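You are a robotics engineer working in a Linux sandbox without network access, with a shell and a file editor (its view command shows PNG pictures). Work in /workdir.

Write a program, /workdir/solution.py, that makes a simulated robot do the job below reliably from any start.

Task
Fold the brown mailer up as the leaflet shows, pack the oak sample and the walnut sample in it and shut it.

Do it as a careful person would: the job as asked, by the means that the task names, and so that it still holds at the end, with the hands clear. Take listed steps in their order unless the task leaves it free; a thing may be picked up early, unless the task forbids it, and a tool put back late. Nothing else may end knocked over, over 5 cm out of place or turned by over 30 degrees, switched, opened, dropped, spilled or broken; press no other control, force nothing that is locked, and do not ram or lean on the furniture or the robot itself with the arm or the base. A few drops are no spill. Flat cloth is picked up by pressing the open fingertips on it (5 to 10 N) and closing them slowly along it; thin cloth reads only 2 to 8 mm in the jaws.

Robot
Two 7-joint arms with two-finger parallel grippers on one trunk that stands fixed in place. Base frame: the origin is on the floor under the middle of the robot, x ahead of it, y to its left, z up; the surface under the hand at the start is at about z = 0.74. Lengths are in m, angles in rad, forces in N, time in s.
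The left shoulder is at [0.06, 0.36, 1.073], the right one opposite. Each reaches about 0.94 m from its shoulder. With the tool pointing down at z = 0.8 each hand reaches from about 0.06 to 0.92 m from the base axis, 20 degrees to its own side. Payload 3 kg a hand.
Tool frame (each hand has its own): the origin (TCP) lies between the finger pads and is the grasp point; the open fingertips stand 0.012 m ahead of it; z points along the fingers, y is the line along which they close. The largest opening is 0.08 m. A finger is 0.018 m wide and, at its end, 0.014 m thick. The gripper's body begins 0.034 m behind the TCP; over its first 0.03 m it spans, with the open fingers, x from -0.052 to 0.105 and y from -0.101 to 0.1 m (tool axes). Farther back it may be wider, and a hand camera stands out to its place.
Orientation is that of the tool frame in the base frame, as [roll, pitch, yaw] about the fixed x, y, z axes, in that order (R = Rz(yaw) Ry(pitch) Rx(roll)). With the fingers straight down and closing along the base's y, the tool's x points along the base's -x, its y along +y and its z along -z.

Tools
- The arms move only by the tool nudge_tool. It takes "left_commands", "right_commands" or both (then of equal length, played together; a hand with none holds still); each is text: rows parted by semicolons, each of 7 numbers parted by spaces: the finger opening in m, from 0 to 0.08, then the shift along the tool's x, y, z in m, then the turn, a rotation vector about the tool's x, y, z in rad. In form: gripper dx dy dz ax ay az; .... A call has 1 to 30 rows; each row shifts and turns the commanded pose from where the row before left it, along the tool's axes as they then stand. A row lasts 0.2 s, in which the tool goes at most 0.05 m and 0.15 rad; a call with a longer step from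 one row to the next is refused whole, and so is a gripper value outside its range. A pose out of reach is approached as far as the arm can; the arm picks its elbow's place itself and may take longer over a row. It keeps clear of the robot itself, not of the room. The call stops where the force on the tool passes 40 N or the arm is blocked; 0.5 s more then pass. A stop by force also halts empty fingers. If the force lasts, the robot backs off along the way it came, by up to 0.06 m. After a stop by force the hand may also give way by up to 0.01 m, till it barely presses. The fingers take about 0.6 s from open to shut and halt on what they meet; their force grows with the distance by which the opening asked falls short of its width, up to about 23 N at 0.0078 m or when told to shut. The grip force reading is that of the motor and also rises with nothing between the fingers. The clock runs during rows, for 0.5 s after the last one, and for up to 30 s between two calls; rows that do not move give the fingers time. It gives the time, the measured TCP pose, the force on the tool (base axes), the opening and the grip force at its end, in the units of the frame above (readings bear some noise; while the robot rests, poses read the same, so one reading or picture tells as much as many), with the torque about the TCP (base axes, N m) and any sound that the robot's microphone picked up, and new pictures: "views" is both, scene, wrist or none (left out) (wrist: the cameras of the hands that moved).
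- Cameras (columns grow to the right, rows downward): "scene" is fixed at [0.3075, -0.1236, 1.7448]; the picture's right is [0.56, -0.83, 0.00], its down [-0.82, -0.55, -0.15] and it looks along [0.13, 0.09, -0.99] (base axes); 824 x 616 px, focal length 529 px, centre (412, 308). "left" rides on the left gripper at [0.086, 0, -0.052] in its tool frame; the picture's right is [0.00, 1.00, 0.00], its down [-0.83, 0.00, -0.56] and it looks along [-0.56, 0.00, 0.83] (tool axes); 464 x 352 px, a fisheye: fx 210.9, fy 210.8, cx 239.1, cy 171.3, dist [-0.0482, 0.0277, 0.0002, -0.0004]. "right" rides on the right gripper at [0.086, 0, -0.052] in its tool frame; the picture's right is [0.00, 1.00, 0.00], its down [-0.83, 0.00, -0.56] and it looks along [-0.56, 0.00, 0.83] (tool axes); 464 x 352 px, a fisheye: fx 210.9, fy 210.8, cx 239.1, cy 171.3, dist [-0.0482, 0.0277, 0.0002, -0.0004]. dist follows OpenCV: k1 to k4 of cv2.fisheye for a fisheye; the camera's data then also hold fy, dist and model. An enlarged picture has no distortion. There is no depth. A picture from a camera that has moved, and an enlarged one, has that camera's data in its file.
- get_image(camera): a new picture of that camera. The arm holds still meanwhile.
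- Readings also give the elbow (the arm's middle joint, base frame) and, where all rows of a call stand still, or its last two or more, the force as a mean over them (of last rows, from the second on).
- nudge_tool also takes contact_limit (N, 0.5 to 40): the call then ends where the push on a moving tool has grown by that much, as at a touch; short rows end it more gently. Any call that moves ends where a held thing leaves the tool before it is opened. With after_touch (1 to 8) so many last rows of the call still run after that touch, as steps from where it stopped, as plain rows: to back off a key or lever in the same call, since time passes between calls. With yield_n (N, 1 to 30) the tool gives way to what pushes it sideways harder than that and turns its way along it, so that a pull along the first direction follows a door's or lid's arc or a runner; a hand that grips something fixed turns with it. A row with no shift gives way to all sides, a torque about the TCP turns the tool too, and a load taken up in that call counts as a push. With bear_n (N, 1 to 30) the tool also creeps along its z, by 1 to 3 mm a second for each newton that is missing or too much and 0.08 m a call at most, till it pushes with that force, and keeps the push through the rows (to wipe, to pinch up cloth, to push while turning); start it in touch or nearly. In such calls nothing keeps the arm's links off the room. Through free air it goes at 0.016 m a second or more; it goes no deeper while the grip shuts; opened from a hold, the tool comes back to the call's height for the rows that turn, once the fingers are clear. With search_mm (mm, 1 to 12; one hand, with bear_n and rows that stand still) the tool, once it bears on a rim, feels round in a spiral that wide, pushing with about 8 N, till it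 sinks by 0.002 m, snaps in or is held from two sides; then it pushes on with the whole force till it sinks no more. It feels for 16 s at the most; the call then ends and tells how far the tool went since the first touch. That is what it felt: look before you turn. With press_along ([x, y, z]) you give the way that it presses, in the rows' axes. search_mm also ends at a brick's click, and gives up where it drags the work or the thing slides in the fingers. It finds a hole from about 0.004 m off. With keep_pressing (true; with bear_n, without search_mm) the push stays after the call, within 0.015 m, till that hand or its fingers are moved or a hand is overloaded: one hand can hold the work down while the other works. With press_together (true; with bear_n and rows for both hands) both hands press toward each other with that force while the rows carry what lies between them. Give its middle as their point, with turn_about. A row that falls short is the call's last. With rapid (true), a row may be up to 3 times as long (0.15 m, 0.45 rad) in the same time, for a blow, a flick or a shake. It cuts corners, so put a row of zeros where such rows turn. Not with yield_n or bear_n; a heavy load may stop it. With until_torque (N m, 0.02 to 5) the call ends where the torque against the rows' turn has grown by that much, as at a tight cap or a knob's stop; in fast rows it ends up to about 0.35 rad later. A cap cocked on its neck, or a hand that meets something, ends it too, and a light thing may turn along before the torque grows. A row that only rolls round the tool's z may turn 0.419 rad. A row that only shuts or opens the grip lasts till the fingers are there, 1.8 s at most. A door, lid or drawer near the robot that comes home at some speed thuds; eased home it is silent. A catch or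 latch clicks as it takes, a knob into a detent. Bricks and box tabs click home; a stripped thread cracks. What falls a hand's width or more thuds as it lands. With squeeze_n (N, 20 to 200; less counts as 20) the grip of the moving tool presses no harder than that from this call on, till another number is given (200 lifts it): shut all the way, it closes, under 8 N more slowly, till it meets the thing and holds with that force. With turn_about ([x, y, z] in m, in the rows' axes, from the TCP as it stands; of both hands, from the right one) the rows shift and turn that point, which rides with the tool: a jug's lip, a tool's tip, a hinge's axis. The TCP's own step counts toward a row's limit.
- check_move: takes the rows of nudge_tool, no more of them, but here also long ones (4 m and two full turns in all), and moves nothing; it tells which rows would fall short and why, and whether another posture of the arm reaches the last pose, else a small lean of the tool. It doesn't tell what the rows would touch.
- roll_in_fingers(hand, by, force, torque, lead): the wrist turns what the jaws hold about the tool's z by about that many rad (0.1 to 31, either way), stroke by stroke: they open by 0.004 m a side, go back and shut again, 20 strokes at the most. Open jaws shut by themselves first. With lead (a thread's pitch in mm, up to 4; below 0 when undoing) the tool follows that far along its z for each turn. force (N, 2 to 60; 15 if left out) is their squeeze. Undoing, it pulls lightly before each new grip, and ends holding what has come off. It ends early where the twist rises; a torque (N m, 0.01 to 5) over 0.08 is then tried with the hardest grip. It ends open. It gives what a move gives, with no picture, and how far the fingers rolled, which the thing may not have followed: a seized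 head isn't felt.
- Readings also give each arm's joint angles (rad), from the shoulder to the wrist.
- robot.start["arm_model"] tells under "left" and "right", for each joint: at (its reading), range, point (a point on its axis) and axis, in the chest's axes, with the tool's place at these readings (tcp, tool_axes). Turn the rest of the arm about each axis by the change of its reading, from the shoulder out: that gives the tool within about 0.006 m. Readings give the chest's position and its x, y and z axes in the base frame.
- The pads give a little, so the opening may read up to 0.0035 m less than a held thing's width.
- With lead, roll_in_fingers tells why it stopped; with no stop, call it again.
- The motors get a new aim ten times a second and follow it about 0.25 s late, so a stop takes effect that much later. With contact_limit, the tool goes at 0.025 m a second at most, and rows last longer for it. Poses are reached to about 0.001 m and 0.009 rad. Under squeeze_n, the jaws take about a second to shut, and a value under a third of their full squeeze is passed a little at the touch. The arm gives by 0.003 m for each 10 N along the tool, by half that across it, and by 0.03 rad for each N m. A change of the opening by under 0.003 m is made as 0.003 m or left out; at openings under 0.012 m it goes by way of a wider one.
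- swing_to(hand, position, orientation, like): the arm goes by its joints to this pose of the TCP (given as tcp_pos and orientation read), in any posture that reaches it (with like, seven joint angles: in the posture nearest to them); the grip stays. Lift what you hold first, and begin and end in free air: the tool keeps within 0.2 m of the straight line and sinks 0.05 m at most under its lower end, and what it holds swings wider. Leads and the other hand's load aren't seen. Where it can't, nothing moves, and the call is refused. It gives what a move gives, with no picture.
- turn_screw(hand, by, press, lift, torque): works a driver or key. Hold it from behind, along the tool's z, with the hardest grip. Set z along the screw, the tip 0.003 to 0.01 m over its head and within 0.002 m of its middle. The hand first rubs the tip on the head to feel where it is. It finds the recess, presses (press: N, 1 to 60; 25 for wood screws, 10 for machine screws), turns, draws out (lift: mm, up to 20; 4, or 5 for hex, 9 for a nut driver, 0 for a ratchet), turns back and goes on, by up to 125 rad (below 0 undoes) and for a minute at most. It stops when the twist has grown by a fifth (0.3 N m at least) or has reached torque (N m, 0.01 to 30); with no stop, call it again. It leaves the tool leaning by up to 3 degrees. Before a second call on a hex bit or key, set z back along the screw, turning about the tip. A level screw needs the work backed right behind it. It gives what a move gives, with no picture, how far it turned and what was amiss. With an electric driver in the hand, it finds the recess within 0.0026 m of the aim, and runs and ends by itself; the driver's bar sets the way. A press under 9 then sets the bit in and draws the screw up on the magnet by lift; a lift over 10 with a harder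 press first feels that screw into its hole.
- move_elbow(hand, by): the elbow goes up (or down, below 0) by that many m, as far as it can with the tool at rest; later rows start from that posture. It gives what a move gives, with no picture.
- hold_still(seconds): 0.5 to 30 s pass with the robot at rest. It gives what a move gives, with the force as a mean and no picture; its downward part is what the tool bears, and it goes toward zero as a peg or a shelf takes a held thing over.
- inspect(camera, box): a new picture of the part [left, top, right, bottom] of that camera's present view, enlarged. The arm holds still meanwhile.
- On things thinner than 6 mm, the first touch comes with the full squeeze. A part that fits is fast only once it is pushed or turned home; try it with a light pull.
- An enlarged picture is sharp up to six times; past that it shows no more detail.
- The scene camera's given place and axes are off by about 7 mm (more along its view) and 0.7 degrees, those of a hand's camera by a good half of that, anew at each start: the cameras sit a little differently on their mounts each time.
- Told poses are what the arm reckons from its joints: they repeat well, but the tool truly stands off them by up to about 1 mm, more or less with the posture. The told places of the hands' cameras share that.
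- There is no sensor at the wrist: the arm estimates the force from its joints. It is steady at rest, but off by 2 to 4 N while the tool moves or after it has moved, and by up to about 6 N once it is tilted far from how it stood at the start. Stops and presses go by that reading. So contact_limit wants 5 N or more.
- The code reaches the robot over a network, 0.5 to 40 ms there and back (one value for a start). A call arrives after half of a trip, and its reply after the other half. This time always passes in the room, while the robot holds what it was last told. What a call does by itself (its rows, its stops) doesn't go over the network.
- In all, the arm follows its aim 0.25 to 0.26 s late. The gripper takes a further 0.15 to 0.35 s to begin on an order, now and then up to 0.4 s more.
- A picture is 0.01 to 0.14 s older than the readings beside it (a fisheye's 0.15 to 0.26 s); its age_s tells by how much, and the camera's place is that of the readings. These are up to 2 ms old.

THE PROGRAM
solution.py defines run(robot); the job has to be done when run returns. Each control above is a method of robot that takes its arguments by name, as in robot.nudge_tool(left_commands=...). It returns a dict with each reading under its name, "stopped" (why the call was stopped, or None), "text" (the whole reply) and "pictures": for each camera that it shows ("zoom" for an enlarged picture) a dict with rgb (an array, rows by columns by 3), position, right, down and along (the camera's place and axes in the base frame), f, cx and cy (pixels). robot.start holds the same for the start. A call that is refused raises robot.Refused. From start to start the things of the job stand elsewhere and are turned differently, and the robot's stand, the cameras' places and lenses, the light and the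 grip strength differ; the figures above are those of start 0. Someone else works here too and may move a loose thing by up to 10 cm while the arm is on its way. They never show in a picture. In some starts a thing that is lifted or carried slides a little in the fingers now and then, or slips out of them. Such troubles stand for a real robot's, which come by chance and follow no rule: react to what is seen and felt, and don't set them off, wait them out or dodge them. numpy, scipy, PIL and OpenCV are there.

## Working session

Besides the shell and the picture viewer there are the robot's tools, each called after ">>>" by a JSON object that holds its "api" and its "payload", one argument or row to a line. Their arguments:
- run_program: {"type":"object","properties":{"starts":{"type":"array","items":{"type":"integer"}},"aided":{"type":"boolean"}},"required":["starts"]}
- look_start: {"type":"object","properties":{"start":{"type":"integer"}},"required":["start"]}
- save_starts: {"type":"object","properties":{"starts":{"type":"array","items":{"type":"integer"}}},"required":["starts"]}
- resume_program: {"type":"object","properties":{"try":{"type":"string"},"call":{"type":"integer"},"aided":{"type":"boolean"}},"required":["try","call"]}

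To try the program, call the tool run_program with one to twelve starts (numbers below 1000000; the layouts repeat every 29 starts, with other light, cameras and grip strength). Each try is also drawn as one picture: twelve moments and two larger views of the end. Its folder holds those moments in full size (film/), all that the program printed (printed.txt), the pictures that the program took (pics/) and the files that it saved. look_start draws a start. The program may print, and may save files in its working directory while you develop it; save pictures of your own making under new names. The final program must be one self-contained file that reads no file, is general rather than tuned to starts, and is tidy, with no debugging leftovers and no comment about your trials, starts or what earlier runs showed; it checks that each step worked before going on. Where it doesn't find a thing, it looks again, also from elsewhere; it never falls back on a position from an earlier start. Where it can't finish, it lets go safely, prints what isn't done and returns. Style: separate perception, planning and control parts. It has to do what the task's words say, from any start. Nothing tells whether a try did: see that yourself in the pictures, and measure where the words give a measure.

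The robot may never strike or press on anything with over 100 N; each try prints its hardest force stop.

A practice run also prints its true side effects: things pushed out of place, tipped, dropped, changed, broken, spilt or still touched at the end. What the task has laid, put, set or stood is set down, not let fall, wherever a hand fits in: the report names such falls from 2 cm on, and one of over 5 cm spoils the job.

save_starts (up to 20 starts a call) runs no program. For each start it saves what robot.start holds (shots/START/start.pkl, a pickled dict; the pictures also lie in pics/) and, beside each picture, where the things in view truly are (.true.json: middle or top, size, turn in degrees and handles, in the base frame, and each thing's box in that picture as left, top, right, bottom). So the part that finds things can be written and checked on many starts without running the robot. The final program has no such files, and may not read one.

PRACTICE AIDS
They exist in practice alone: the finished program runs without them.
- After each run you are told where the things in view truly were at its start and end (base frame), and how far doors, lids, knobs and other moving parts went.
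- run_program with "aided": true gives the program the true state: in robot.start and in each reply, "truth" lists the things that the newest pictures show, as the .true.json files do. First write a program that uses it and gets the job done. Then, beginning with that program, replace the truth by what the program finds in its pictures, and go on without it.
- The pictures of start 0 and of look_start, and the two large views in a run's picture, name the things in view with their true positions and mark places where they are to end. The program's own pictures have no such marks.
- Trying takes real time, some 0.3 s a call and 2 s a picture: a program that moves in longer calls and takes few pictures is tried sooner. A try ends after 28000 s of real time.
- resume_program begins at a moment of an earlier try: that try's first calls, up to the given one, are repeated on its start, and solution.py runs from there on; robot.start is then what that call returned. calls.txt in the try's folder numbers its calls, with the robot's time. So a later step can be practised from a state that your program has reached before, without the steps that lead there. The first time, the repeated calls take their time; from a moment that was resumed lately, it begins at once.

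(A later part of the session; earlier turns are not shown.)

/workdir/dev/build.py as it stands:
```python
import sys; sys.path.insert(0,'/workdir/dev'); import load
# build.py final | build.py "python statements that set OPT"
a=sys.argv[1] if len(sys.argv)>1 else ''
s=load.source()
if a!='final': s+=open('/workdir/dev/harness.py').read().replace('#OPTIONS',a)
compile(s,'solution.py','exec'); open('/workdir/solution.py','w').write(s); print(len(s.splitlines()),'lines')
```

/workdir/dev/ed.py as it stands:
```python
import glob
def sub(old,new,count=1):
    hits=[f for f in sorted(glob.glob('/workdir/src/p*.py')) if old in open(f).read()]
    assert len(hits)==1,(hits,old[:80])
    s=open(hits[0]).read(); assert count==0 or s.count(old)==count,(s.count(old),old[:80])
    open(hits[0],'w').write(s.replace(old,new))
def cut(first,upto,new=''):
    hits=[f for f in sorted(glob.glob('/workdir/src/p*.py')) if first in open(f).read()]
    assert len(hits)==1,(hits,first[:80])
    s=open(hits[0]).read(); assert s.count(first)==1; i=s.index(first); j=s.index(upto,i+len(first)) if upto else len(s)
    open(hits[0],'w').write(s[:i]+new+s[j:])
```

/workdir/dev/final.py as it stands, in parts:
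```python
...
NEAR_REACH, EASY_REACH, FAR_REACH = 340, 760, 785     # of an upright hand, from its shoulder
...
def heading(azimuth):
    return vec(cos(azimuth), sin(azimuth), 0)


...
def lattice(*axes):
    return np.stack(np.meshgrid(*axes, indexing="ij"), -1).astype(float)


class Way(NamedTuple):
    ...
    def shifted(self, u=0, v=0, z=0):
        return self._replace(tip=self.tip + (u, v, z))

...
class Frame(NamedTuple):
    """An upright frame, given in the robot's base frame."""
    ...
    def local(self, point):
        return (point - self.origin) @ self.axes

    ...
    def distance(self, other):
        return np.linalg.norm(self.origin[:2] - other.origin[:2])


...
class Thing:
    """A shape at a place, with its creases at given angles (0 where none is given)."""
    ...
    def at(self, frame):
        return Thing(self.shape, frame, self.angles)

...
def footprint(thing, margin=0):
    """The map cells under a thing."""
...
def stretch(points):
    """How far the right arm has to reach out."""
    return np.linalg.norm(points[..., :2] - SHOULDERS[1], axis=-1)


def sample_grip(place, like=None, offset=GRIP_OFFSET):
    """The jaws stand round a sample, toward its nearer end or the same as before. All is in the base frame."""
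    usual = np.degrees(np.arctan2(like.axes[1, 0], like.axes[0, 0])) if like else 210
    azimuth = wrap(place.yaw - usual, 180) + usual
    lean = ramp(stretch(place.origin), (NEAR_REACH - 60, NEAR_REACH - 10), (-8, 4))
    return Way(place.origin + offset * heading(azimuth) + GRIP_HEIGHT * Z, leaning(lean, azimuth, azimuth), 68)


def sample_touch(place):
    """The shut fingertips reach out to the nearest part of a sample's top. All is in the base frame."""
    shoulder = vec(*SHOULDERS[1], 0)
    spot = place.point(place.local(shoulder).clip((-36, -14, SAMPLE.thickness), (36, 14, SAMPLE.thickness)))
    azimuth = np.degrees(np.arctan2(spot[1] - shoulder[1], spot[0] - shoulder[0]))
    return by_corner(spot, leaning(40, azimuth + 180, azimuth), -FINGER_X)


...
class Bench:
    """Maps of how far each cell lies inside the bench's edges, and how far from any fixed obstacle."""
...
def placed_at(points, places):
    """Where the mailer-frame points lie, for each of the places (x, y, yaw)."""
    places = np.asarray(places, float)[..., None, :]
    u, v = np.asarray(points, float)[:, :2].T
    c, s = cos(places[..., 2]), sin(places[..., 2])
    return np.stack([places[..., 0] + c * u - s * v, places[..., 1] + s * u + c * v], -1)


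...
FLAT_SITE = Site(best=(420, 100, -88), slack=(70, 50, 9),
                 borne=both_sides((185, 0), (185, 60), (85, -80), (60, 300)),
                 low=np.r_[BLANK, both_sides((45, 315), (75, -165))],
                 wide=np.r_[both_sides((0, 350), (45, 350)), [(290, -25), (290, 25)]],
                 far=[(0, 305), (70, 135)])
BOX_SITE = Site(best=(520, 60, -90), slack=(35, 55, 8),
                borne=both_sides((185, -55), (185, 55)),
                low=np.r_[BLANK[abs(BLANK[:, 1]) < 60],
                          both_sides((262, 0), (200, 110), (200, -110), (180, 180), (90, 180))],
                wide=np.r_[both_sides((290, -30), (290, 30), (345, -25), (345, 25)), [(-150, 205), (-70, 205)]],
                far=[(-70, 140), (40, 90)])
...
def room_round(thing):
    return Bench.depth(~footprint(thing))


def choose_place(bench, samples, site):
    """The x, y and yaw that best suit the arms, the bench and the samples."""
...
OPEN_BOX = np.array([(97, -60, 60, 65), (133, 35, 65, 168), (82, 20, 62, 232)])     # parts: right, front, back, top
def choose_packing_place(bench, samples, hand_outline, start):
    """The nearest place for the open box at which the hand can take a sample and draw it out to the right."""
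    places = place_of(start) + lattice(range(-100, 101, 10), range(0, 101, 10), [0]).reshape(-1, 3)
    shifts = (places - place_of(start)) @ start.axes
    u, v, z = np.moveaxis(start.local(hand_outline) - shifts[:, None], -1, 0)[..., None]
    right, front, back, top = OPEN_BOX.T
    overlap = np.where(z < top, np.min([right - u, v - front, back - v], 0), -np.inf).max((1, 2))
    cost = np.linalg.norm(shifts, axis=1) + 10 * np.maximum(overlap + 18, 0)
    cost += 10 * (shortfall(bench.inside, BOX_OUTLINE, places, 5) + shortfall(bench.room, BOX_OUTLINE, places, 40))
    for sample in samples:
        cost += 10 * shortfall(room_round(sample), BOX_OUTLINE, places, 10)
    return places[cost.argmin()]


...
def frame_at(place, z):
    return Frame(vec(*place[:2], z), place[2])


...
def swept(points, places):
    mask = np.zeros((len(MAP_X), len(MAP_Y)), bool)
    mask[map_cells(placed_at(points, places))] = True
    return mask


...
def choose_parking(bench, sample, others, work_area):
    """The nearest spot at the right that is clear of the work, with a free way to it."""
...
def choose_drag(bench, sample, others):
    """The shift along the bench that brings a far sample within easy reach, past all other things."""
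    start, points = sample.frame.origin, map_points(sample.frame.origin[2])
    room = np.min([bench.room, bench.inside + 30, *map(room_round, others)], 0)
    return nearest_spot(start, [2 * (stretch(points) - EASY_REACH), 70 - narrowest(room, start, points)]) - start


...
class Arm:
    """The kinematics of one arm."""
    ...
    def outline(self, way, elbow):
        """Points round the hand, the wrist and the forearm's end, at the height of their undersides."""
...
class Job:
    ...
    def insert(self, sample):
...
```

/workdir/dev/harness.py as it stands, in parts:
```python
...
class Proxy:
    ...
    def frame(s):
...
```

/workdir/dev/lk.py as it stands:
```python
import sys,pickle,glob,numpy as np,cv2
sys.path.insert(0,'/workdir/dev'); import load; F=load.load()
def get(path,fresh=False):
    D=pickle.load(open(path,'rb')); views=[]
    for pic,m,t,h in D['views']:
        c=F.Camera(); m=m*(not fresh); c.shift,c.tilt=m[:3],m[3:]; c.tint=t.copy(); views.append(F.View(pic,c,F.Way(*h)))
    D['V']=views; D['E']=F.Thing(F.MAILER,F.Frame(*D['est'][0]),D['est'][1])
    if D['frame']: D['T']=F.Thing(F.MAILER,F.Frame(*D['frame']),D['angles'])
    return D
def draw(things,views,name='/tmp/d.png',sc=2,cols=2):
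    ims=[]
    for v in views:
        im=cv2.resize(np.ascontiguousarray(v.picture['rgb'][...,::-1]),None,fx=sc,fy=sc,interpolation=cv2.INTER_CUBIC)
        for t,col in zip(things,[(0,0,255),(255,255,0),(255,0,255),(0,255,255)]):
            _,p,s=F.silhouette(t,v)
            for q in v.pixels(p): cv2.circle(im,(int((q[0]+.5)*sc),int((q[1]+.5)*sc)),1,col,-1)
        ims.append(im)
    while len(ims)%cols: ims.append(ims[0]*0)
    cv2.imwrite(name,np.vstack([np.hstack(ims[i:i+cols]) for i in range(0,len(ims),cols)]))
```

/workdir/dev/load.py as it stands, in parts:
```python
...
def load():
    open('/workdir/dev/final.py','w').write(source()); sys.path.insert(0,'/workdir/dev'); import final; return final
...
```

```bash
cd /workdir; python3 - <<'E'
import sys; sys.path.insert(0,'dev')
from ed import *
sub('''lattice(range(-100, 101, 10), range(0, 101, 10), [0])''','''lattice(range(-100, 101, 10), range(-100, 101, 10), [0])''')
sub('''    cost = np.linalg.norm(shifts, axis=1) + 10 * np.maximum(overlap + 18, 0)
''','''    cost = np.linalg.norm(shifts, axis=1) + 10 * np.maximum(overlap + 18, 0)
    cost += 30 * np.maximum(stretch(placed_at([(-30, -25)], places))[:, 0] - EASY_REACH - 10, 0)
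''')
E
cat > dev/tloop.py <<'E'
import sys,types,collections; sys.path.insert(0,'/workdir/dev')
from lk import *
S0=pickle.load(open('/workdir/shots/3/start.pkl','rb')); A=F.Arm(S0,'right')
best={}
for f in sorted(glob.glob('/workdir/runs/*/state_*.pkl'),key=lambda p:(int(p.split('/')[3].split('_')[0]),p)):
    L=int(f.split('start')[1].split('/')[0])%29
    if int(f.split('/')[3].split('_')[0])<85: continue
    try: S=pickle.load(open(f,'rb'))
    except Exception: continue
    if S['index']==3 and S['bench'] and len(S['samples'])==2: best[L]=S
print(sorted(best))
rng=np.random.default_rng(0)
ang={'front wall':90,'back wall':90,'lid':9,**{f'{a} {b}':90 for a in('left','right') for b in F.SIDE_HINGES}}
for L in [int(a) for a in sys.argv[1:]] or sorted(best):
    if L not in best: continue
    S=best[L]; bench=F.Bench.__new__(F.Bench); bench.__dict__.update(S['bench'])
    sm0=[F.Thing(F.SAMPLE,F.Frame(*f)) for f in S['samples']]
    flat,box=F.choose_place(bench,sm0,F.FLAT_SITE),F.choose_place(bench,sm0,F.BOX_SITE)
    area=F.swept(F.FLAT_SITE.low,[flat])|F.swept(F.BOX_SITE.low,np.linspace(flat,box,8))
    for i in (0,1):
        if F.room_round(sm0[i])[area].min()<12: sm0[i]=sm0[i].at(F.Frame(F.choose_parking(bench,sm0[i],[sm0[1-i]],area),sm0[i].frame.yaw))
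    out=[]
    for k in range(16):
        sm=list(sm0); i=k%2; d=100*F.heading(k*22.5+10); place=box.copy()
        sm[i]=sm[i].at(F.Frame(sm[i].frame.origin+d,sm[i].frame.yaw))
        m=F.Thing(F.MAILER,F.frame_at(place,740),ang); r=F.room_round(sm[i])
        if r[F.footprint(m)|F.footprint(sm[1-i])].min()<10 or bench.room[F.footprint(sm[i])].min()<5 or bench.inside[F.footprint(sm[i])].min()<0: continue
        seq=''
        while sm and len(seq)<12:
            fr=F.frame_at(place,740); m=m.at(fr); s=min(sm,key=lambda t:t.frame.distance(fr)); R=F.stretch(s.frame.origin); oth=[o for o in sm if o is not s]
            if R>F.FAR_REACH: t=F.sample_touch(s.frame); sh=F.choose_drag(bench,s,[m,*oth]); ways=[t,t.shifted(*sh)]
            else: ways=[F.sample_grip(s.frame)]
            ol=np.vstack([A.outline(w,.5) for w in ways]); p=F.choose_packing_place(bench,sm,ol,fr)
            u,v,z=np.moveaxis(fr.local(ol),-1,0)[...,None]; right,front,back,top=F.OPEN_BOX.T
            ov=np.where(z<top,np.min([right-u,v-front,back-v],0),-np.inf).max()
            if np.linalg.norm((p-place)[:2])>=12: place=p; seq+='m'; continue
            if ov>-5: seq+='[%.0f]'%ov
            if R>F.FAR_REACH: sm=oth+[s.at(F.Frame(s.frame.origin+sh,s.frame.yaw))]; seq+='d'
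            elif R<F.NEAR_REACH: sm=oth+[s.at(F.Frame(F.choose_parking(bench,s,oth,F.swept(F.BOX_SITE.low,[place])),s.frame.yaw))]; seq+='a'
            else: sm=oth; seq+='P'
        out.append(seq+('(%.0f,%.0f)'%tuple(place[:2]) if place[1]>200 else ''))
    print(L,box,dict(collections.Counter(out)),flush=True)
E
timeout 570 python3 dev/tloop.py
```

```text
[0, 1, 2, 3, 4, 5, 7, 8, 10, 11, 12, 13, 15, 16, 17, 19, 23, 25, 27, 28]
0 [520.  40. -92.] {'PP': 10, 'mPP': 3, 'PaP': 1}
1 [520.  40. -92.] {'PP': 10, 'PaP': 1}
2 [520. 100. -92.] {'PP': 8, 'mPP': 2, 'PaP': 1}
3 [540. 170. -88.] {'mdPdP': 3, 'mdPP(510,210)': 1, 'mdPP(500,260)': 1, 'mdPP(480,240)': 1, 'mdPP': 1, 'mPP': 1, 'PP': 1, 'dPP': 2}
4 [510.  60. -96.] {'PP': 3, 'PaP': 3, 'aPP': 3}
5 [520.  60. -92.] {'PmP': 2, 'PmdP': 1, 'mPP': 3, 'PP': 3, 'PdP': 1}
7 [520. 100. -92.] {'PmP': 3, 'PmdP': 1, 'mdPP': 1, 'mPP': 2, 'PP': 3, 'mPaP': 1, 'PdP': 1}
8 [520. 100. -92.] {'PP': 7, 'mPP': 3, 'PaP': 1}
10 [530.  80. -92.] {'PP': 12, 'PaP': 1}
11 [520.  60. -92.] {'PmP': 3, 'PmdP': 1, 'mPP': 3, 'PP': 3, 'PdP': 1}
12 [490.  60. -92.] {'PP': 6, 'mPP': 3}
13 [520.  70. -92.] {'PP': 10, 'mPP': 1, 'PaP': 1}
15 [510.  60. -88.] {'PP': 8, 'mPP': 1, 'aPP': 1, 'PaP': 2}
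16 [520.  60. -92.] {'PP': 7, 'PmP': 1, 'mPP': 3, 'PaP': 1}
17 [510.  70. -88.] {'PaP': 3, 'PP': 2, 'aPP': 1}
19 [530.  60. -88.] {'PP': 7, 'mPP': 4, 'PaP': 1}
23 [520.  60. -92.] {'PP': 11, 'PaP': 1}
25 [490.  70. -84.] {'PP': 6, 'mPP': 2, 'PaP': 3}
27 [510. 100. -96.] {'PP': 7, 'mPP': 2}
28 [500.  60. -92.] {'PP': 6, 'mPP': 1, 'PaP': 3}
```

```bash
cd /workdir; python3 dev/build.py final; awk 'length>120' solution.py; cp solution.py dev/final_118.py; python3 -m pyflakes solution.py 2>/dev/null
```

```text
2024 lines
```

>>> {"api": "run_program", "payload": {
  "starts": [873,891,1163,1181,1165,1167,1171,1166,1169,1178,1180,1186]
}}

```text
start 873: the program ran to its end; ended at 1006 s after 609 calls; force stops 0; side effects: none; picture: runs/118_start873/film.png
truly, at the start (base frame, m): brown mailer middle [0.575, 0.148, 0.741], turned -173.0 degrees; oak sample middle [0.776, -0.162, 0.748], turned 53.0 degrees; brown mailer inside top [0.575, 0.144, 0.743], turned -173.0 degrees; walnut sample middle [0.799, 0.01, 0.748], turned 55.0 degrees; brown mailer tuck flap middle [0.607, -0.105, 0.741], turned to -0.0 degrees (shut 90.0, open 0.0); brown mailer front wall middle [0.564, 0.234, 0.741], turned to 0.0 degrees (shut 90.0, open 0.0); brown mailer right front ear middle [0.45, 0.218, 0.741], turned to -0.0 degrees (shut 90.0, open 0.0); brown mailer right lid wing middle [0.493, -0.037, 0.741], turned to 0.0 degrees (shut 90.0, open 0.0); brown mailer lid middle [0.596, -0.023, 0.741], turned to -0.0 degrees (shut 90.0, open 0.0); brown mailer right outer wall middle [0.452, 0.132, 0.741], turned to -0.0 degrees (shut 90.0, open 0.0); brown mailer left front ear middle [0.678, 0.247, 0.741], turned to -0.0 degrees (shut 90.0, open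 0.0); brown mailer right wall top middle [0.418, 0.128, 0.741], turned to 0.0 degrees (shut 90.0, open 0.0); brown mailer right inner wall middle [0.385, 0.124, 0.741], turned to 0.0 degrees (shut 90.0, open 0.0); brown mailer left outer wall middle [0.698, 0.163, 0.741], turned to -0.0 degrees (shut 90.0, open 0.0); brown mailer back wall middle [0.586, 0.061, 0.741], turned to -0.0 degrees (shut 90.0, open 0.0); brown mailer left lid wing middle [0.7, -0.011, 0.741], turned to 0.0 degrees (shut 90.0, open 0.0)
truly, at the end (base frame, m): mailer leaflet middle [0.768, 0.482, 0.873], turned -42.0 degrees; brown mailer right wall top middle [0.536, 0.098, 0.803], turned to 88.0 degrees (shut 90.0, open 0.0); brown mailer right lid wing middle [0.536, 0.106, 0.778], turned to 89.3 degrees (shut 90.0, open 0.0); brown mailer right outer wall middle [0.536, 0.095, 0.772], turned to 89.5 degrees (shut 90.0, open 0.0); brown mailer right inner wall middle [0.536, 0.102, 0.773], turned to 91.3 degrees (shut 90.0, open 0.0); brown mailer left wall top middle [0.528, 0.279, 0.803], turned to 88.8 degrees (shut 90.0, open 0.0); brown mailer lid middle [0.532, 0.188, 0.8], turned to 91.3 degrees (shut 90.0, open 0.0); brown mailer left lid wing middle [0.529, 0.271, 0.778], turned to 89.5 degrees (shut 90.0, open 0.0); brown mailer left outer wall middle [0.528, 0.282, 0.772], turned to 89.5 degrees (shut 90.0, open 0.0); brown mailer front wall middle [0.475, 0.186, 0.772], turned to 89.3 degrees (shut 90.0, open 0.0); brown mailer left inner wall middle [0.528, 0.275, 0.773], turned to 90.5 degrees (shut 90.0, open 0.0); brown mailer back wall middle [0.588, 0.191, 0.772], turned to 91.1 degrees (shut 90.0, open 0.0)
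truly, parts that move: brown mailer tuck flap turns from 90 (shut) to 0 (open) degrees: -0 at the start, -17.5 to 118.8 on the way, 88.3 at the end; brown mailer front wall turns from 90 (shut) to 0 (open) degrees: 0 at the start, 0 to 140.6 on the way, 89.3 at the end; brown mailer right front ear turns from 90 (shut) to 0 (open) degrees: -0 at the start, -11.9 to 144.9 on the way, 89.5 at the end; brown mailer right lid wing turns from 90 (shut) to 0 (open) degrees: 0 at the start, 0 to 150.6 on the way, 89.3 at the end; brown mailer lid turns from 90 (shut) to 0 (open) degrees: -0 at the start, -0 to 91.3 on the way, 91.3 at the end; brown mailer right outer wall turns from 90 (shut) to 0 (open) degrees: -0 at the start, -1.1 to 90.4 on the way, 89.5 at the end; brown mailer left front ear turns from 90 (shut) to 0 (open) degrees: -0 at the start, -11.9 to 145 on the way, 89.5 at the end; brown mailer right wall top turns from 90 (shut) to 0 (open) degrees: 0 at the start, -0.5 to 92.6 on the way, 88 at the end
Could not fold the front wall: the front wall stands at 4 degrees
Could not pack the first sample: stopped in row 8 (right hand): the held thing left the tool; the commanded pose is now the measured one
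Could not pack the first sample: stopped in row 4 (right hand): the held thing left the tool; the commanded pose is now the measured one
Could not pack the first sample: the sample has slid in the jaws
The samples are packed and the mailer is shut.

start 891: the program ran to its end; ended at 823 s after 487 calls; force stops 0; side effects: none; picture: runs/118_start891/film.png
truly, at the start (base frame, m): brown mailer middle [0.447, 0.134, 0.741], turned -69.0 degrees; oak sample middle [0.455, -0.156, 0.748], turned -106.0 degrees; brown mailer inside top [0.451, 0.136, 0.743], turned -69.0 degrees; walnut sample middle [0.726, -0.013, 0.748], turned 176.0 degrees; end bracket middle [0.575, -0.238, 0.757], turned 5.0 degrees; brown mailer right inner wall middle [0.517, -0.044, 0.741], turned to 0.0 degrees (shut 90.0, open 0.0); chain link middle [0.463, -0.325, 0.757], turned 0.0 degrees; brown mailer right wall top middle [0.505, -0.013, 0.741], turned to 0.0 degrees (shut 90.0, open 0.0); brown mailer left back ear middle [0.485, 0.272, 0.741], turned to 0.0 degrees (shut 90.0, open 0.0); brown mailer left lid wing middle [0.57, 0.295, 0.741], turned to 0.0 degrees (shut 90.0, open 0.0); brown mailer right outer wall middle [0.492, 0.019, 0.741], turned to -0.0 degrees (shut 90.0, open 0.0); brown mailer left wall top middle [0.39, 0.281, 0.741], turned to 0.0 degrees (shut 90.0, open 0.0); brown mailer left inner wall middle [0.378, 0.312, 0.741], turned to 0.0 degrees (shut 90.0, open 0.0); brown mailer left outer wall middle [0.402, 0.25, 0.741], turned to -0.0 degrees (shut 90.0, open 0.0); brown mailer right back ear middle [0.569, 0.058, 0.741], turned to 0.0 degrees (shut 90.0, open 0.0); chain link middle [0.458, -0.42, 0.757], turned -6.0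 degrees
truly, at the end (base frame, m): brown mailer right wall top middle [0.492, -0.05, 0.803], turned to 88.5 degrees (shut 90.0, open 0.0); brown mailer right lid wing middle [0.493, -0.042, 0.778], turned to 89.4 degrees (shut 90.0, open 0.0); brown mailer right outer wall middle [0.492, -0.053, 0.772], turned to 89.5 degrees (shut 90.0, open 0.0); brown mailer right inner wall middle [0.492, -0.046, 0.773], turned to 90.8 degrees (shut 90.0, open 0.0); brown mailer left wall top middle [0.495, 0.131, 0.803], turned to 88.6 degrees (shut 90.0, open 0.0); brown mailer lid middle [0.494, 0.041, 0.8], turned to 91.3 degrees (shut 90.0, open 0.0); brown mailer left lid wing middle [0.495, 0.123, 0.778], turned to 89.0 degrees (shut 90.0, open 0.0); brown mailer left outer wall middle [0.495, 0.134, 0.772], turned to 89.5 degrees (shut 90.0, open 0.0); brown mailer left inner wall middle [0.495, 0.127, 0.773], turned to 90.7 degrees (shut 90.0, open 0.0); brown mailer front wall middle [0.437, 0.042, 0.772], turned to 89.3 degrees (shut 90.0, open 0.0); brown mailer tuck flap middle [0.44, 0.042, 0.771], turned to 88.3 degrees (shut 90.0, open 0.0); mailer leaflet middle [0.914, 0.185, 0.873], turned -91.0 degrees; end bracket middle [0.575, -0.238, 0.757], turned 5.0 degrees; chain link middle [0.463, -0.322, 0.757], turned -1.0 degrees; brown mailer back wall middle [0.549, 0.04, 0.772], turned to 91.1 degrees (shut 90.0, open 0.0); chain link middle [0.458, -0.42, 0.757], turned -6.0 degrees
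truly, parts that move: brown mailer right inner wall turns from 90 (shut) to 0 (open) degrees: 0 at the start, -0.7 to 109.1 on the way, 90.8 at the end; brown mailer right wall top turns from 90 (shut) to 0 (open) degrees: 0 at the start, -0.3 to 95.7 on the way, 88.5 at the end; brown mailer left back ear turns from 90 (shut) to 0 (open) degrees: 0 at the start, -16 to 142.2 on the way, 89.5 at the end; brown mailer left lid wing turns from 90 (shut) to 0 (open) degrees: 0 at the start, 0 to 150.5 on the way, 89 at the end; brown mailer right outer wall turns from 90 (shut) to 0 (open) degrees: -0 at the start, -2.1 to 90.4 on the way, 89.5 at the end; brown mailer left wall top turns from 90 (shut) to 0 (open) degrees: 0 at the start, -0.3 to 99.3 on the way, 88.6 at the end; brown mailer left inner wall turns from 90 (shut) to 0 (open) degrees: 0 at the start, 0 to 108.1 on the way, 90.7 at the end; brown mailer left outer wall turns from 90 (shut) to 0 (open) degrees: -0 at the start, -0 to 90.4 on the way, 89.5 at the end
Could not fold the left ears: the robot refused: it found no way there; nothing moved
The samples are packed and the mailer is shut.

start 1163: the program ran to its end; ended at 850 s after 480 calls; force stops 0; side effects: none; picture: runs/118_start1163/film.png
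truly, at the start (base frame, m): brown mailer middle [0.575, 0.148, 0.741], turned -173.0 degrees; oak sample middle [0.776, -0.162, 0.748], turned 53.0 degrees; brown mailer inside top [0.575, 0.144, 0.743], turned -173.0 degrees; walnut sample middle [0.799, 0.01, 0.748], turned 55.0 degrees; brown mailer right front ear middle [0.45, 0.218, 0.741], turned to -0.0 degrees (shut 90.0, open 0.0); brown mailer front wall middle [0.564, 0.234, 0.741], turned to 0.0 degrees (shut 90.0, open 0.0); brown mailer right outer wall middle [0.452, 0.132, 0.741], turned to -0.0 degrees (shut 90.0, open 0.0); brown mailer right wall top middle [0.418, 0.128, 0.741], turned to 0.0 degrees (shut 90.0, open 0.0); brown mailer right inner wall middle [0.385, 0.124, 0.741], turned to 0.0 degrees (shut 90.0, open 0.0); brown mailer tuck flap middle [0.607, -0.105, 0.741], turned to -0.0 degrees (shut 90.0, open 0.0); brown mailer right back ear middle [0.472, 0.048, 0.741], turned to 0.0 degrees (shut 90.0, open 0.0); brown mailer left front ear middle [0.678, 0.247, 0.741], turned to -0.0 degrees (shut 90.0, open 0.0); brown mailer lid middle [0.596, -0.023, 0.741], turned to -0.0 degrees (shut 90.0, open 0.0); brown mailer right lid wing middle [0.493, -0.037, 0.741], turned to 0.0 degrees (shut 90.0, open 0.0); brown mailer back wall middle [0.586, 0.061, 0.741], turned to -0.0 degrees (shut 90.0, open 0.0); brown mailer left lid wing middle [0.7, -0.011, 0.741], turned to 0.0 degrees (shut 90.0, open 0.0)
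truly, at the end (base frame, m): mailer leaflet middle [0.768, 0.482, 0.873], turned -42.0 degrees; brown mailer right wall top middle [0.535, 0.1, 0.803], turned to 88.0 degrees (shut 90.0, open 0.0); brown mailer right lid wing middle [0.535, 0.109, 0.778], turned to 90.0 degrees (shut 90.0, open 0.0); brown mailer right outer wall middle [0.535, 0.097, 0.772], turned to 89.5 degrees (shut 90.0, open 0.0); brown mailer right inner wall middle [0.535, 0.104, 0.773], turned to 91.3 degrees (shut 90.0, open 0.0); brown mailer left wall top middle [0.529, 0.281, 0.803], turned to 88.9 degrees (shut 90.0, open 0.0); brown mailer lid middle [0.533, 0.191, 0.8], turned to 91.3 degrees (shut 90.0, open 0.0); brown mailer left lid wing middle [0.53, 0.273, 0.778], turned to 89.5 degrees (shut 90.0, open 0.0); brown mailer left outer wall middle [0.529, 0.284, 0.772], turned to 89.5 degrees (shut 90.0, open 0.0); brown mailer front wall middle [0.475, 0.189, 0.772], turned to 89.3 degrees (shut 90.0, open 0.0); brown mailer tuck flap middle [0.478, 0.189, 0.771], turned to 88.3 degrees (shut 90.0, open 0.0); brown mailer left inner wall middle [0.529, 0.277, 0.773], turned to 90.4 degrees (shut 90.0, open 0.0); brown mailer back wall middle [0.588, 0.192, 0.772], turned to 91.1 degrees (shut 90.0, open 0.0)
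truly, parts that move: brown mailer right front ear turns from 90 (shut) to 0 (open) degrees: -0 at the start, -13.9 to 144.5 on the way, 89.5 at the end; brown mailer front wall turns from 90 (shut) to 0 (open) degrees: 0 at the start, 0 to 141.6 on the way, 89.3 at the end; brown mailer right outer wall turns from 90 (shut) to 0 (open) degrees: -0 at the start, -2.4 to 90.4 on the way, 89.5 at the end; brown mailer right wall top turns from 90 (shut) to 0 (open) degrees: 0 at the start, -0.5 to 98.7 on the way, 88 at the end; brown mailer right inner wall turns from 90 (shut) to 0 (open) degrees: 0 at the start, 0 to 109.6 on the way, 91.3 at the end; brown mailer tuck flap turns from 90 (shut) to 0 (open) degrees: -0 at the start, -17.7 to 116.7 on the way, 88.3 at the end; brown mailer right back ear turns from 90 (shut) to 0 (open) degrees: 0 at the start, -18.2 to 143.2 on the way, 89.5 at the end; brown mailer left front ear turns from 90 (shut) to 0 (open) degrees: -0 at the start, -13.9 to 147.4 on the way, 89.5 at the end
The samples are packed and the mailer is shut.

start 1181: the program ran to its end; ended at 827 s after 482 calls; force stops 0; side effects: none; picture: runs/118_start1181/film.png
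truly, at the start (base frame, m): brown mailer middle [0.447, 0.134, 0.741], turned -69.0 degrees; oak sample middle [0.455, -0.156, 0.748], turned -106.0 degrees; brown mailer inside top [0.451, 0.136, 0.743], turned -69.0 degrees; walnut sample middle [0.726, -0.013, 0.748], turned 176.0 degrees; brown mailer left back ear middle [0.485, 0.272, 0.741], turned to 0.0 degrees (shut 90.0, open 0.0); brown mailer left lid wing middle [0.57, 0.295, 0.741], turned to 0.0 degrees (shut 90.0, open 0.0); brown mailer back wall middle [0.528, 0.166, 0.741], turned to -0.0 degrees (shut 90.0, open 0.0); brown mailer lid middle [0.608, 0.197, 0.741], turned to -0.0 degrees (shut 90.0, open 0.0); brown mailer left outer wall middle [0.402, 0.25, 0.741], turned to -0.0 degrees (shut 90.0, open 0.0); end bracket middle [0.575, -0.238, 0.757], turned 5.0 degrees; brown mailer left wall top middle [0.39, 0.281, 0.741], turned to 0.0 degrees (shut 90.0, open 0.0); chain link middle [0.463, -0.325, 0.757], turned 0.0 degrees; brown mailer left inner wall middle [0.378, 0.312, 0.741], turned to 0.0 degrees (shut 90.0, open 0.0); brown mailer tuck flap middle [0.684, 0.227, 0.741], turned to -0.0 degrees (shut 90.0, open 0.0); brown mailer right inner wall middle [0.517, -0.044, 0.741], turned to 0.0 degrees (shut 90.0, open 0.0); brown mailer left front ear middle [0.326, 0.21, 0.741], turned to -0.0 degrees (shut 90.0, open 0.0)
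truly, at the end (base frame, m): brown mailer middle [0.511, 0.051, 0.741], turned -95.0 degrees; brown mailer right wall top middle [0.503, -0.039, 0.803], turned to 88.8 degrees (shut 90.0, open 0.0); brown mailer right lid wing middle [0.504, -0.03, 0.778], turned to 91.3 degrees (shut 90.0, open 0.0); brown mailer right outer wall middle [0.502, -0.042, 0.772], turned to 89.5 degrees (shut 90.0, open 0.0); brown mailer right inner wall middle [0.503, -0.035, 0.773], turned to 90.6 degrees (shut 90.0, open 0.0); brown mailer left wall top middle [0.519, 0.141, 0.803], turned to 89.1 degrees (shut 90.0, open 0.0); brown mailer lid middle [0.511, 0.051, 0.8], turned to 91.3 degrees (shut 90.0, open 0.0); mailer leaflet middle [0.914, 0.185, 0.873], turned -91.0 degrees; brown mailer left lid wing middle [0.519, 0.132, 0.778], turned to 90.3 degrees (shut 90.0, open 0.0); brown mailer left outer wall middle [0.519, 0.144, 0.772], turned to 89.5 degrees (shut 90.0, open 0.0); brown mailer left inner wall middle [0.518, 0.137, 0.773], turned to 90.2 degrees (shut 90.0, open 0.0); brown mailer front wall middle [0.454, 0.056, 0.772], turned to 89.2 degrees (shut 90.0, open 0.0); end bracket middle [0.575, -0.238, 0.757], turned 5.0 degrees; brown mailer back wall middle [0.566, 0.046, 0.772], turned to 91.2 degrees (shut 90.0, open 0.0); chain link middle [0.463, -0.325, 0.757], turned 0.0 degrees; chain link middle [0.458, -0.42, 0.757], turned -6.0 degrees
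truly, parts that move: brown mailer left back ear turns from 90 (shut) to 0 (open) degrees: 0 at the start, -17 to 143.5 on the way, 89.5 at the end; brown mailer left lid wing turns from 90 (shut) to 0 (open) degrees: 0 at the start, 0 to 152.9 on the way, 90.3 at the end; brown mailer back wall turns from 90 (shut) to 0 (open) degrees: -0 at the start, -0 to 143.8 on the way, 91.2 at the end; brown mailer lid turns from 90 (shut) to 0 (open) degrees: -0 at the start, -0 to 91.3 on the way, 91.3 at the end; brown mailer left outer wall turns from 90 (shut) to 0 (open) degrees: -0 at the start, -0 to 90.4 on the way, 89.5 at the end; brown mailer left wall top turns from 90 (shut) to 0 (open) degrees: 0 at the start, -0.3 to 99.4 on the way, 89.1 at the end; brown mailer left inner wall turns from 90 (shut) to 0 (open) degrees: 0 at the start, 0 to 101.5 on the way, 90.2 at the end; brown mailer tuck flap turns from 90 (shut) to 0 (open) degrees: -0 at the start, -19 to 117.5 on the way, 88.3 at the end
The samples are packed and the mailer is shut.

start 1165: the program ran to its end; ended at 834 s after 503 calls; force stops 1, the hardest at 47 N; side effects: none; picture: runs/118_start1165/film.png
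truly, at the start (base frame, m): brown mailer middle [0.5, 0.191, 0.741], turned -91.0 degrees; oak sample middle [0.518, -0.194, 0.748], turned -164.0 degrees; brown mailer inside top [0.504, 0.191, 0.743], turned -91.0 degrees; walnut sample middle [0.715, -0.066, 0.748], turned 160.0 degrees; brown mailer left outer wall middle [0.501, 0.315, 0.741], turned to -0.0 degrees (shut 90.0, open 0.0); brown mailer left wall top middle [0.502, 0.349, 0.741], turned to 0.0 degrees (shut 90.0, open 0.0); brown mailer left back ear middle [0.587, 0.305, 0.741], turned to 0.0 degrees (shut 90.0, open 0.0); brown mailer left inner wall middle [0.502, 0.382, 0.741], turned to 0.0 degrees (shut 90.0, open 0.0); brown mailer left front ear middle [0.416, 0.307, 0.741], turned to -0.0 degrees (shut 90.0, open 0.0); brown mailer back wall middle [0.587, 0.19, 0.741], turned to -0.0 degrees (shut 90.0, open 0.0); brown mailer right inner wall middle [0.498, 0.0, 0.741], turned to 0.0 degrees (shut 90.0, open 0.0); brown mailer front wall middle [0.414, 0.192, 0.741], turned to 0.0 degrees (shut 90.0, open 0.0); brown mailer left lid wing middle [0.674, 0.294, 0.741], turned to 0.0 degrees (shut 90.0, open 0.0); brown mailer right wall top middle [0.499, 0.033, 0.741], turned to 0.0 degrees (shut 90.0, open 0.0); end bracket middle [0.625, -0.288, 0.757], turned 5.0 degrees; brown mailer lid middle [0.673, 0.189, 0.741], turned to -0.0 degrees (shut 90.0, open 0.0)
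truly, at the end (base frame, m): brown mailer middle [0.506, -0.09, 0.741], turned -158.0 degrees; oak sample middle [0.522, -0.087, 0.751], turned 98.0 degrees; brown mailer inside top [0.508, -0.094, 0.743], turned -158.0 degrees; walnut sample middle [0.459, -0.106, 0.751], turned 107.0 degrees; brown mailer tuck flap middle [0.511, -0.101, 0.908], turned to 85.7 degrees (shut 90.0, open 0.0); brown mailer right lid wing middle [0.434, -0.148, 0.854], turned to 73.5 degrees (shut 90.0, open 0.0); brown mailer lid middle [0.524, -0.134, 0.857], turned to 9.7 degrees (shut 90.0, open 0.0); brown mailer left lid wing middle [0.593, -0.083, 0.854], turned to 87.6 degrees (shut 90.0, open 0.0); brown mailer right wall top middle [0.423, -0.124, 0.802], turned to 93.5 degrees (shut 90.0, open 0.0); brown mailer right inner wall middle [0.426, -0.123, 0.772], turned to 85.8 degrees (shut 90.0, open 0.0); brown mailer right outer wall middle [0.42, -0.125, 0.772], turned to 89.6 degrees (shut 90.0, open 0.0); brown mailer left wall top middle [0.59, -0.057, 0.803], turned to 89.3 degrees (shut 90.0, open 0.0); brown mailer back wall middle [0.528, -0.143, 0.772], turned to 89.8 degrees (shut 90.0, open 0.0); brown mailer front wall middle [0.485, -0.038, 0.772], turned to 89.5 degrees (shut 90.0, open 0.0); brown mailer left inner wall middle [0.586, -0.058, 0.773], turned to 90.0 degrees (shut 90.0, open 0.0); brown mailer left outer wall middle [0.593, -0.055, 0.772], turned to 89.5 degrees (shut 90.0, open 0.0)
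truly, parts that move: brown mailer left outer wall turns from 90 (shut) to 0 (open) degrees: -0 at the start, -0 to 90.4 on the way, 89.5 at the end; brown mailer left wall top turns from 90 (shut) to 0 (open) degrees: 0 at the start, -0.3 to 99.3 on the way, 89.3 at the end; brown mailer left back ear turns from 90 (shut) to 0 (open) degrees: 0 at the start, -14.1 to 141 on the way, 89.5 at the end; brown mailer left inner wall turns from 90 (shut) to 0 (open) degrees: 0 at the start, 0 to 107.6 on the way, 90 at the end; brown mailer left front ear turns from 90 (shut) to 0 (open) degrees: -0 at the start, -12.3 to 145.7 on the way, 89.5 at the end; brown mailer back wall turns from 90 (shut) to 0 (open) degrees: -0 at the start, -0 to 142.8 on the way, 89.8 at the end; brown mailer right inner wall turns from 90 (shut) to 0 (open) degrees: 0 at the start, 0 to 109.9 on the way, 85.8 at the end; brown mailer front wall turns from 90 (shut) to 0 (open) degrees: 0 at the start, 0 to 140.8 on the way, 89.5 at the end
Could not shut the lid: stopped in row 12 (right hand): the force on the tool passed its limit at 47 N (the readings are from after the stop); the commanded pose is now the measured one
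Could not shut the lid: the mailer is turned so far that the arms would cross
Could not shut the lid: the mailer is turned so far that the arms would cross
Could not shut the lid: the mailer is turned so far that the arms would cross
Could not shut the lid: the mailer is turned so far that the arms would cross
Not done: shut the lid

start 1167: the program ran to its end; ended at 831 s after 478 calls; force stops 0; side effects: none; picture: runs/118_start1167/film.png
truly, at the start (base frame, m): brown mailer middle [0.451, 0.134, 0.741], turned -9.0 degrees; oak sample middle [0.402, -0.104, 0.748], turned 33.0 degrees; brown mailer inside top [0.452, 0.138, 0.743], turned -9.0 degrees; walnut sample middle [0.722, -0.066, 0.748], turned 156.0 degrees; end bracket middle [0.525, -0.288, 0.757], turned 5.0 degrees; brown mailer lid middle [0.477, 0.305, 0.741], turned to -0.0 degrees (shut 90.0, open 0.0); brown mailer back wall middle [0.464, 0.22, 0.741], turned to -0.0 degrees (shut 90.0, open 0.0); brown mailer right front ear middle [0.552, 0.032, 0.741], turned to -0.0 degrees (shut 90.0, open 0.0); brown mailer left lid wing middle [0.374, 0.321, 0.741], turned to 0.0 degrees (shut 90.0, open 0.0); brown mailer tuck flap middle [0.489, 0.385, 0.741], turned to -0.0 degrees (shut 90.0, open 0.0); brown mailer left back ear middle [0.35, 0.236, 0.741], turned to 0.0 degrees (shut 90.0, open 0.0); brown mailer right lid wing middle [0.58, 0.29, 0.741], turned to 0.0 degrees (shut 90.0, open 0.0); brown mailer right back ear middle [0.578, 0.202, 0.741], turned to 0.0 degrees (shut 90.0, open 0.0); chain link middle [0.413, -0.375, 0.757], turned 0.0 degrees; brown mailer left outer wall middle [0.329, 0.152, 0.741], turned to -0.0 degrees (shut 90.0, open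 0.0); brown mailer right inner wall middle [0.64, 0.106, 0.741], turned to 0.0 degrees (shut 90.0, open 0.0)
truly, at the end (base frame, m): brown mailer right wall top middle [0.516, 0.007, 0.803], turned to 87.8 degrees (shut 90.0, open 0.0); mailer leaflet middle [0.844, 0.226, 0.873], turned -82.0 degrees; brown mailer right lid wing middle [0.517, 0.015, 0.778], turned to 89.0 degrees (shut 90.0, open 0.0); brown mailer right outer wall middle [0.516, 0.004, 0.772], turned to 89.5 degrees (shut 90.0, open 0.0); brown mailer right inner wall middle [0.516, 0.011, 0.773], turned to 91.5 degrees (shut 90.0, open 0.0); brown mailer left wall top middle [0.519, 0.188, 0.802], turned to 90.5 degrees (shut 90.0, open 0.0); brown mailer lid middle [0.518, 0.098, 0.8], turned to 91.4 degrees (shut 90.0, open 0.0); brown mailer left lid wing middle [0.519, 0.18, 0.778], turned to 89.0 degrees (shut 90.0, open 0.0); brown mailer left outer wall middle [0.519, 0.191, 0.772], turned to 89.5 degrees (shut 90.0, open 0.0); brown mailer front wall middle [0.461, 0.098, 0.772], turned to 89.3 degrees (shut 90.0, open 0.0); brown mailer left inner wall middle [0.519, 0.184, 0.772], turned to 88.9 degrees (shut 90.0, open 0.0); brown mailer back wall middle [0.573, 0.097, 0.772], turned to 91.1 degrees (shut 90.0, open 0.0); end bracket middle [0.525, -0.288, 0.757], turned 5.0 degrees; knurled screw middle [0.718, 0.593, 0.764], turned 90.0 degrees; chain link middle [0.413, -0.375, 0.757], turned 0.0 degrees
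truly, parts that move: brown mailer lid turns from 90 (shut) to 0 (open) degrees: -0 at the start, -0 to 91.4 on the way, 91.4 at the end; brown mailer back wall turns from 90 (shut) to 0 (open) degrees: -0 at the start, -0 to 143 on the way, 91.1 at the end; brown mailer right front ear turns from 90 (shut) to 0 (open) degrees: -0 at the start, -13.2 to 145.6 on the way, 89.5 at the end; brown mailer left lid wing turns from 90 (shut) to 0 (open) degrees: 0 at the start, 0 to 148.6 on the way, 89 at the end; brown mailer tuck flap turns from 90 (shut) to 0 (open) degrees: -0 at the start, -17.8 to 116.6 on the way, 88.2 at the end; brown mailer left back ear turns from 90 (shut) to 0 (open) degrees: 0 at the start, -14.5 to 142.1 on the way, 89.5 at the end; brown mailer right lid wing turns from 90 (shut) to 0 (open) degrees: 0 at the start, 0 to 153.5 on the way, 89 at the end; brown mailer right back ear turns from 90 (shut) to 0 (open) degrees: 0 at the start, -14.5 to 141.2 on the way, 89.5 at the end
The samples are packed and the mailer is shut.

start 1171: the program ran to its end; ended at 883 s after 513 calls; force stops 0; side effects: none; picture: runs/118_start1171/film.png
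truly, at the start (base frame, m): brown mailer middle [0.595, 0.181, 0.741], turned 25.0 degrees; oak sample middle [0.459, -0.056, 0.748], turned -164.0 degrees; brown mailer inside top [0.594, 0.184, 0.743], turned 25.0 degrees; walnut sample middle [0.655, -0.041, 0.748], turned -11.0 degrees; brown mailer left lid wing middle [0.427, 0.293, 0.741], turned to 0.0 degrees (shut 90.0, open 0.0); brown mailer left back ear middle [0.455, 0.209, 0.741], turned to 0.0 degrees (shut 90.0, open 0.0); brown mailer lid middle [0.522, 0.337, 0.741], turned to -0.0 degrees (shut 90.0, open 0.0); brown mailer back wall middle [0.558, 0.26, 0.741], turned to -0.0 degrees (shut 90.0, open 0.0); brown mailer tuck flap middle [0.487, 0.411, 0.741], turned to -0.0 degrees (shut 90.0, open 0.0); brown mailer left outer wall middle [0.483, 0.128, 0.741], turned to -0.0 degrees (shut 90.0, open 0.0); brown mailer left front ear middle [0.528, 0.054, 0.741], turned to -0.0 degrees (shut 90.0, open 0.0); brown mailer left wall top middle [0.452, 0.114, 0.741], turned to 0.0 degrees (shut 90.0, open 0.0); brown mailer left inner wall middle [0.422, 0.099, 0.741], turned to 0.0 degrees (shut 90.0, open 0.0); brown mailer right lid wing middle [0.616, 0.382, 0.741], turned to 0.0 degrees (shut 90.0, open 0.0); brown mailer right back ear middle [0.663, 0.307, 0.741], turned to 0.0 degrees (shut 90.0, open 0.0); end bracket middle [0.575, -0.288, 0.757], turned 5.0 degrees
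truly, at the end (base frame, m): brown mailer right wall top middle [0.5, -0.019, 0.803], turned to 88.2 degrees (shut 90.0, open 0.0); brown mailer right lid wing middle [0.501, -0.011, 0.778], turned to 90.0 degrees (shut 90.0, open 0.0); brown mailer right outer wall middle [0.5, -0.022, 0.772], turned to 89.5 degrees (shut 90.0, open 0.0); brown mailer right inner wall middle [0.5, -0.015, 0.773], turned to 91.1 degrees (shut 90.0, open 0.0); brown mailer left wall top middle [0.51, 0.161, 0.803], turned to 88.4 degrees (shut 90.0, open 0.0); brown mailer lid middle [0.506, 0.071, 0.8], turned to 91.3 degrees (shut 90.0, open 0.0); brown mailer left lid wing middle [0.51, 0.153, 0.778], turned to 89.0 degrees (shut 90.0, open 0.0); brown mailer left outer wall middle [0.51, 0.164, 0.772], turned to 89.5 degrees (shut 90.0, open 0.0); brown mailer left inner wall middle [0.51, 0.157, 0.773], turned to 90.9 degrees (shut 90.0, open 0.0); brown mailer front wall middle [0.448, 0.074, 0.772], turned to 89.3 degrees (shut 90.0, open 0.0); brown mailer tuck flap middle [0.451, 0.074, 0.771], turned to 88.3 degrees (shut 90.0, open 0.0); mailer leaflet middle [0.927, 0.155, 0.873], turned -90.0 degrees; brown mailer back wall middle [0.561, 0.068, 0.772], turned to 91.1 degrees (shut 90.0, open 0.0); end bracket middle [0.575, -0.288, 0.757], turned 5.0 degrees; chain link middle [0.463, -0.375, 0.757], turned 0.0 degrees
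truly, parts that move: brown mailer left lid wing turns from 90 (shut) to 0 (open) degrees: 0 at the start, -0.6 to 155.4 on the way, 89 at the end; brown mailer left back ear turns from 90 (shut) to 0 (open) degrees: 0 at the start, -14.3 to 143.1 on the way, 89.5 at the end; brown mailer lid turns from 90 (shut) to 0 (open) degrees: -0 at the start, -0 to 91.3 on the way, 91.3 at the end; brown mailer back wall turns from 90 (shut) to 0 (open) degrees: -0 at the start, -0 to 142.9 on the way, 91.1 at the end; brown mailer tuck flap turns from 90 (shut) to 0 (open) degrees: -0 at the start, -20.3 to 116.4 on the way, 88.3 at the end; brown mailer left outer wall turns from 90 (shut) to 0 (open) degrees: -0 at the start, -0 to 90.3 on the way, 89.5 at the end; brown mailer left front ear turns from 90 (shut) to 0 (open) degrees: -0 at the start, -11.1 to 144.5 on the way, 89.5 at the end; brown mailer left wall top turns from 90 (shut) to 0 (open) degrees: 0 at the start, -0.3 to 98.1 on the way, 88.4 at the end
The samples are packed and the mailer is shut.

start 1166: the program ran to its end; ended at 870 s after 532 calls; force stops 0; side effects: none; picture: runs/118_start1166/film.png
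truly, at the start (base frame, m): brown mailer middle [0.532, 0.086, 0.741], turned -64.0 degrees; oak sample middle [0.425, -0.201, 0.748], turned -39.0 degrees; brown mailer inside top [0.536, 0.088, 0.743], turned -64.0 degrees; walnut sample middle [0.717, -0.251, 0.748], turned 143.0 degrees; brown mailer left outer wall middle [0.479, 0.198, 0.741], turned to -0.0 degrees (shut 90.0, open 0.0); brown mailer left wall top middle [0.464, 0.228, 0.741], turned to 0.0 degrees (shut 90.0, open 0.0); brown mailer left inner wall middle [0.45, 0.258, 0.741], turned to 0.0 degrees (shut 90.0, open 0.0); brown mailer left front ear middle [0.405, 0.153, 0.741], turned to -0.0 degrees (shut 90.0, open 0.0); brown mailer left back ear middle [0.56, 0.227, 0.741], turned to 0.0 degrees (shut 90.0, open 0.0); brown mailer front wall middle [0.454, 0.048, 0.741], turned to 0.0 degrees (shut 90.0, open 0.0); brown mailer back wall middle [0.611, 0.124, 0.741], turned to -0.0 degrees (shut 90.0, open 0.0); brown mailer left lid wing middle [0.643, 0.255, 0.741], turned to 0.0 degrees (shut 90.0, open 0.0); end bracket middle [0.575, -0.388, 0.757], turned 5.0 degrees; brown mailer lid middle [0.688, 0.161, 0.741], turned to -0.0 degrees (shut 90.0, open 0.0); chain link middle [0.463, -0.475, 0.757], turned 0.0 degrees; brown mailer right outer wall middle [0.586, -0.026, 0.741], turned to -0.0 degrees (shut 90.0, open 0.0)
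truly, at the end (base frame, m): brown mailer right wall top middle [0.519, -0.033, 0.803], turned to 88.2 degrees (shut 90.0, open 0.0); brown mailer right lid wing middle [0.52, -0.024, 0.778], turned to 90.9 degrees (shut 90.0, open 0.0); brown mailer right outer wall middle [0.519, -0.036, 0.772], turned to 89.5 degrees (shut 90.0, open 0.0); brown mailer right inner wall middle [0.519, -0.029, 0.773], turned to 91.1 degrees (shut 90.0, open 0.0); brown mailer left wall top middle [0.527, 0.148, 0.803], turned to 89.6 degrees (shut 90.0, open 0.0); brown mailer lid middle [0.523, 0.058, 0.8], turned to 91.3 degrees (shut 90.0, open 0.0); brown mailer left lid wing middle [0.528, 0.14, 0.778], turned to 89.1 degrees (shut 90.0, open 0.0); brown mailer left outer wall middle [0.527, 0.151, 0.772], turned to 89.5 degrees (shut 90.0, open 0.0); brown mailer left inner wall middle [0.527, 0.144, 0.773], turned to 89.8 degrees (shut 90.0, open 0.0); brown mailer front wall middle [0.466, 0.06, 0.772], turned to 89.3 degrees (shut 90.0, open 0.0); brown mailer back wall middle [0.579, 0.055, 0.772], turned to 91.1 degrees (shut 90.0, open 0.0); knurled screw middle [0.768, 0.493, 0.764], turned 90.0 degrees; mailer leaflet middle [0.903, -0.006, 0.873], turned -96.0 degrees; red sanding drum middle [0.593, 0.493, 0.75], turned 90.0 degrees; end bracket middle [0.575, -0.388, 0.757], turned 5.0 degrees; screw stand middle [0.768, 0.523, 0.753], turned -90.0 degrees
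truly, parts that move: brown mailer left outer wall turns from 90 (shut) to 0 (open) degrees: -0 at the start, -0 to 90.4 on the way, 89.5 at the end; brown mailer left wall top turns from 90 (shut) to 0 (open) degrees: 0 at the start, -0.3 to 98.1 on the way, 89.6 at the end; brown mailer left inner wall turns from 90 (shut) to 0 (open) degrees: 0 at the start, 0 to 103.6 on the way, 89.8 at the end; brown mailer left front ear turns from 90 (shut) to 0 (open) degrees: -0 at the start, -14.2 to 148.1 on the way, 89.5 at the end; brown mailer left back ear turns from 90 (shut) to 0 (open) degrees: 0 at the start, -14.7 to 141.1 on the way, 89.5 at the end; brown mailer front wall turns from 90 (shut) to 0 (open) degrees: 0 at the start, 0 to 141.7 on the way, 89.3 at the end; brown mailer back wall turns from 90 (shut) to 0 (open) degrees: -0 at the start, -0 to 143.1 on the way, 91.1 at the end; brown mailer left lid wing turns from 90 (shut) to 0 (open) degrees: 0 at the start, 0 to 150.4 on the way, 89.1 at the end
Could not pack the first sample: stopped in row 8 (right hand): the held thing left the tool; the commanded pose is now the measured one
Could not pack the first sample: stopped in row 4 (right hand): the held thing left the tool; the commanded pose is now the measured one
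Could not pack the second sample: the sample has slipped out
Could not pack the second sample: stopped in row 8 (right hand): the held thing left the tool; the commanded pose is now the measured one
The samples are packed and the mailer is shut.

start 1169: the program ran to its end; ended at 730 s after 404 calls; force stops 0; side effects: none; picture: runs/118_start1169/film.png
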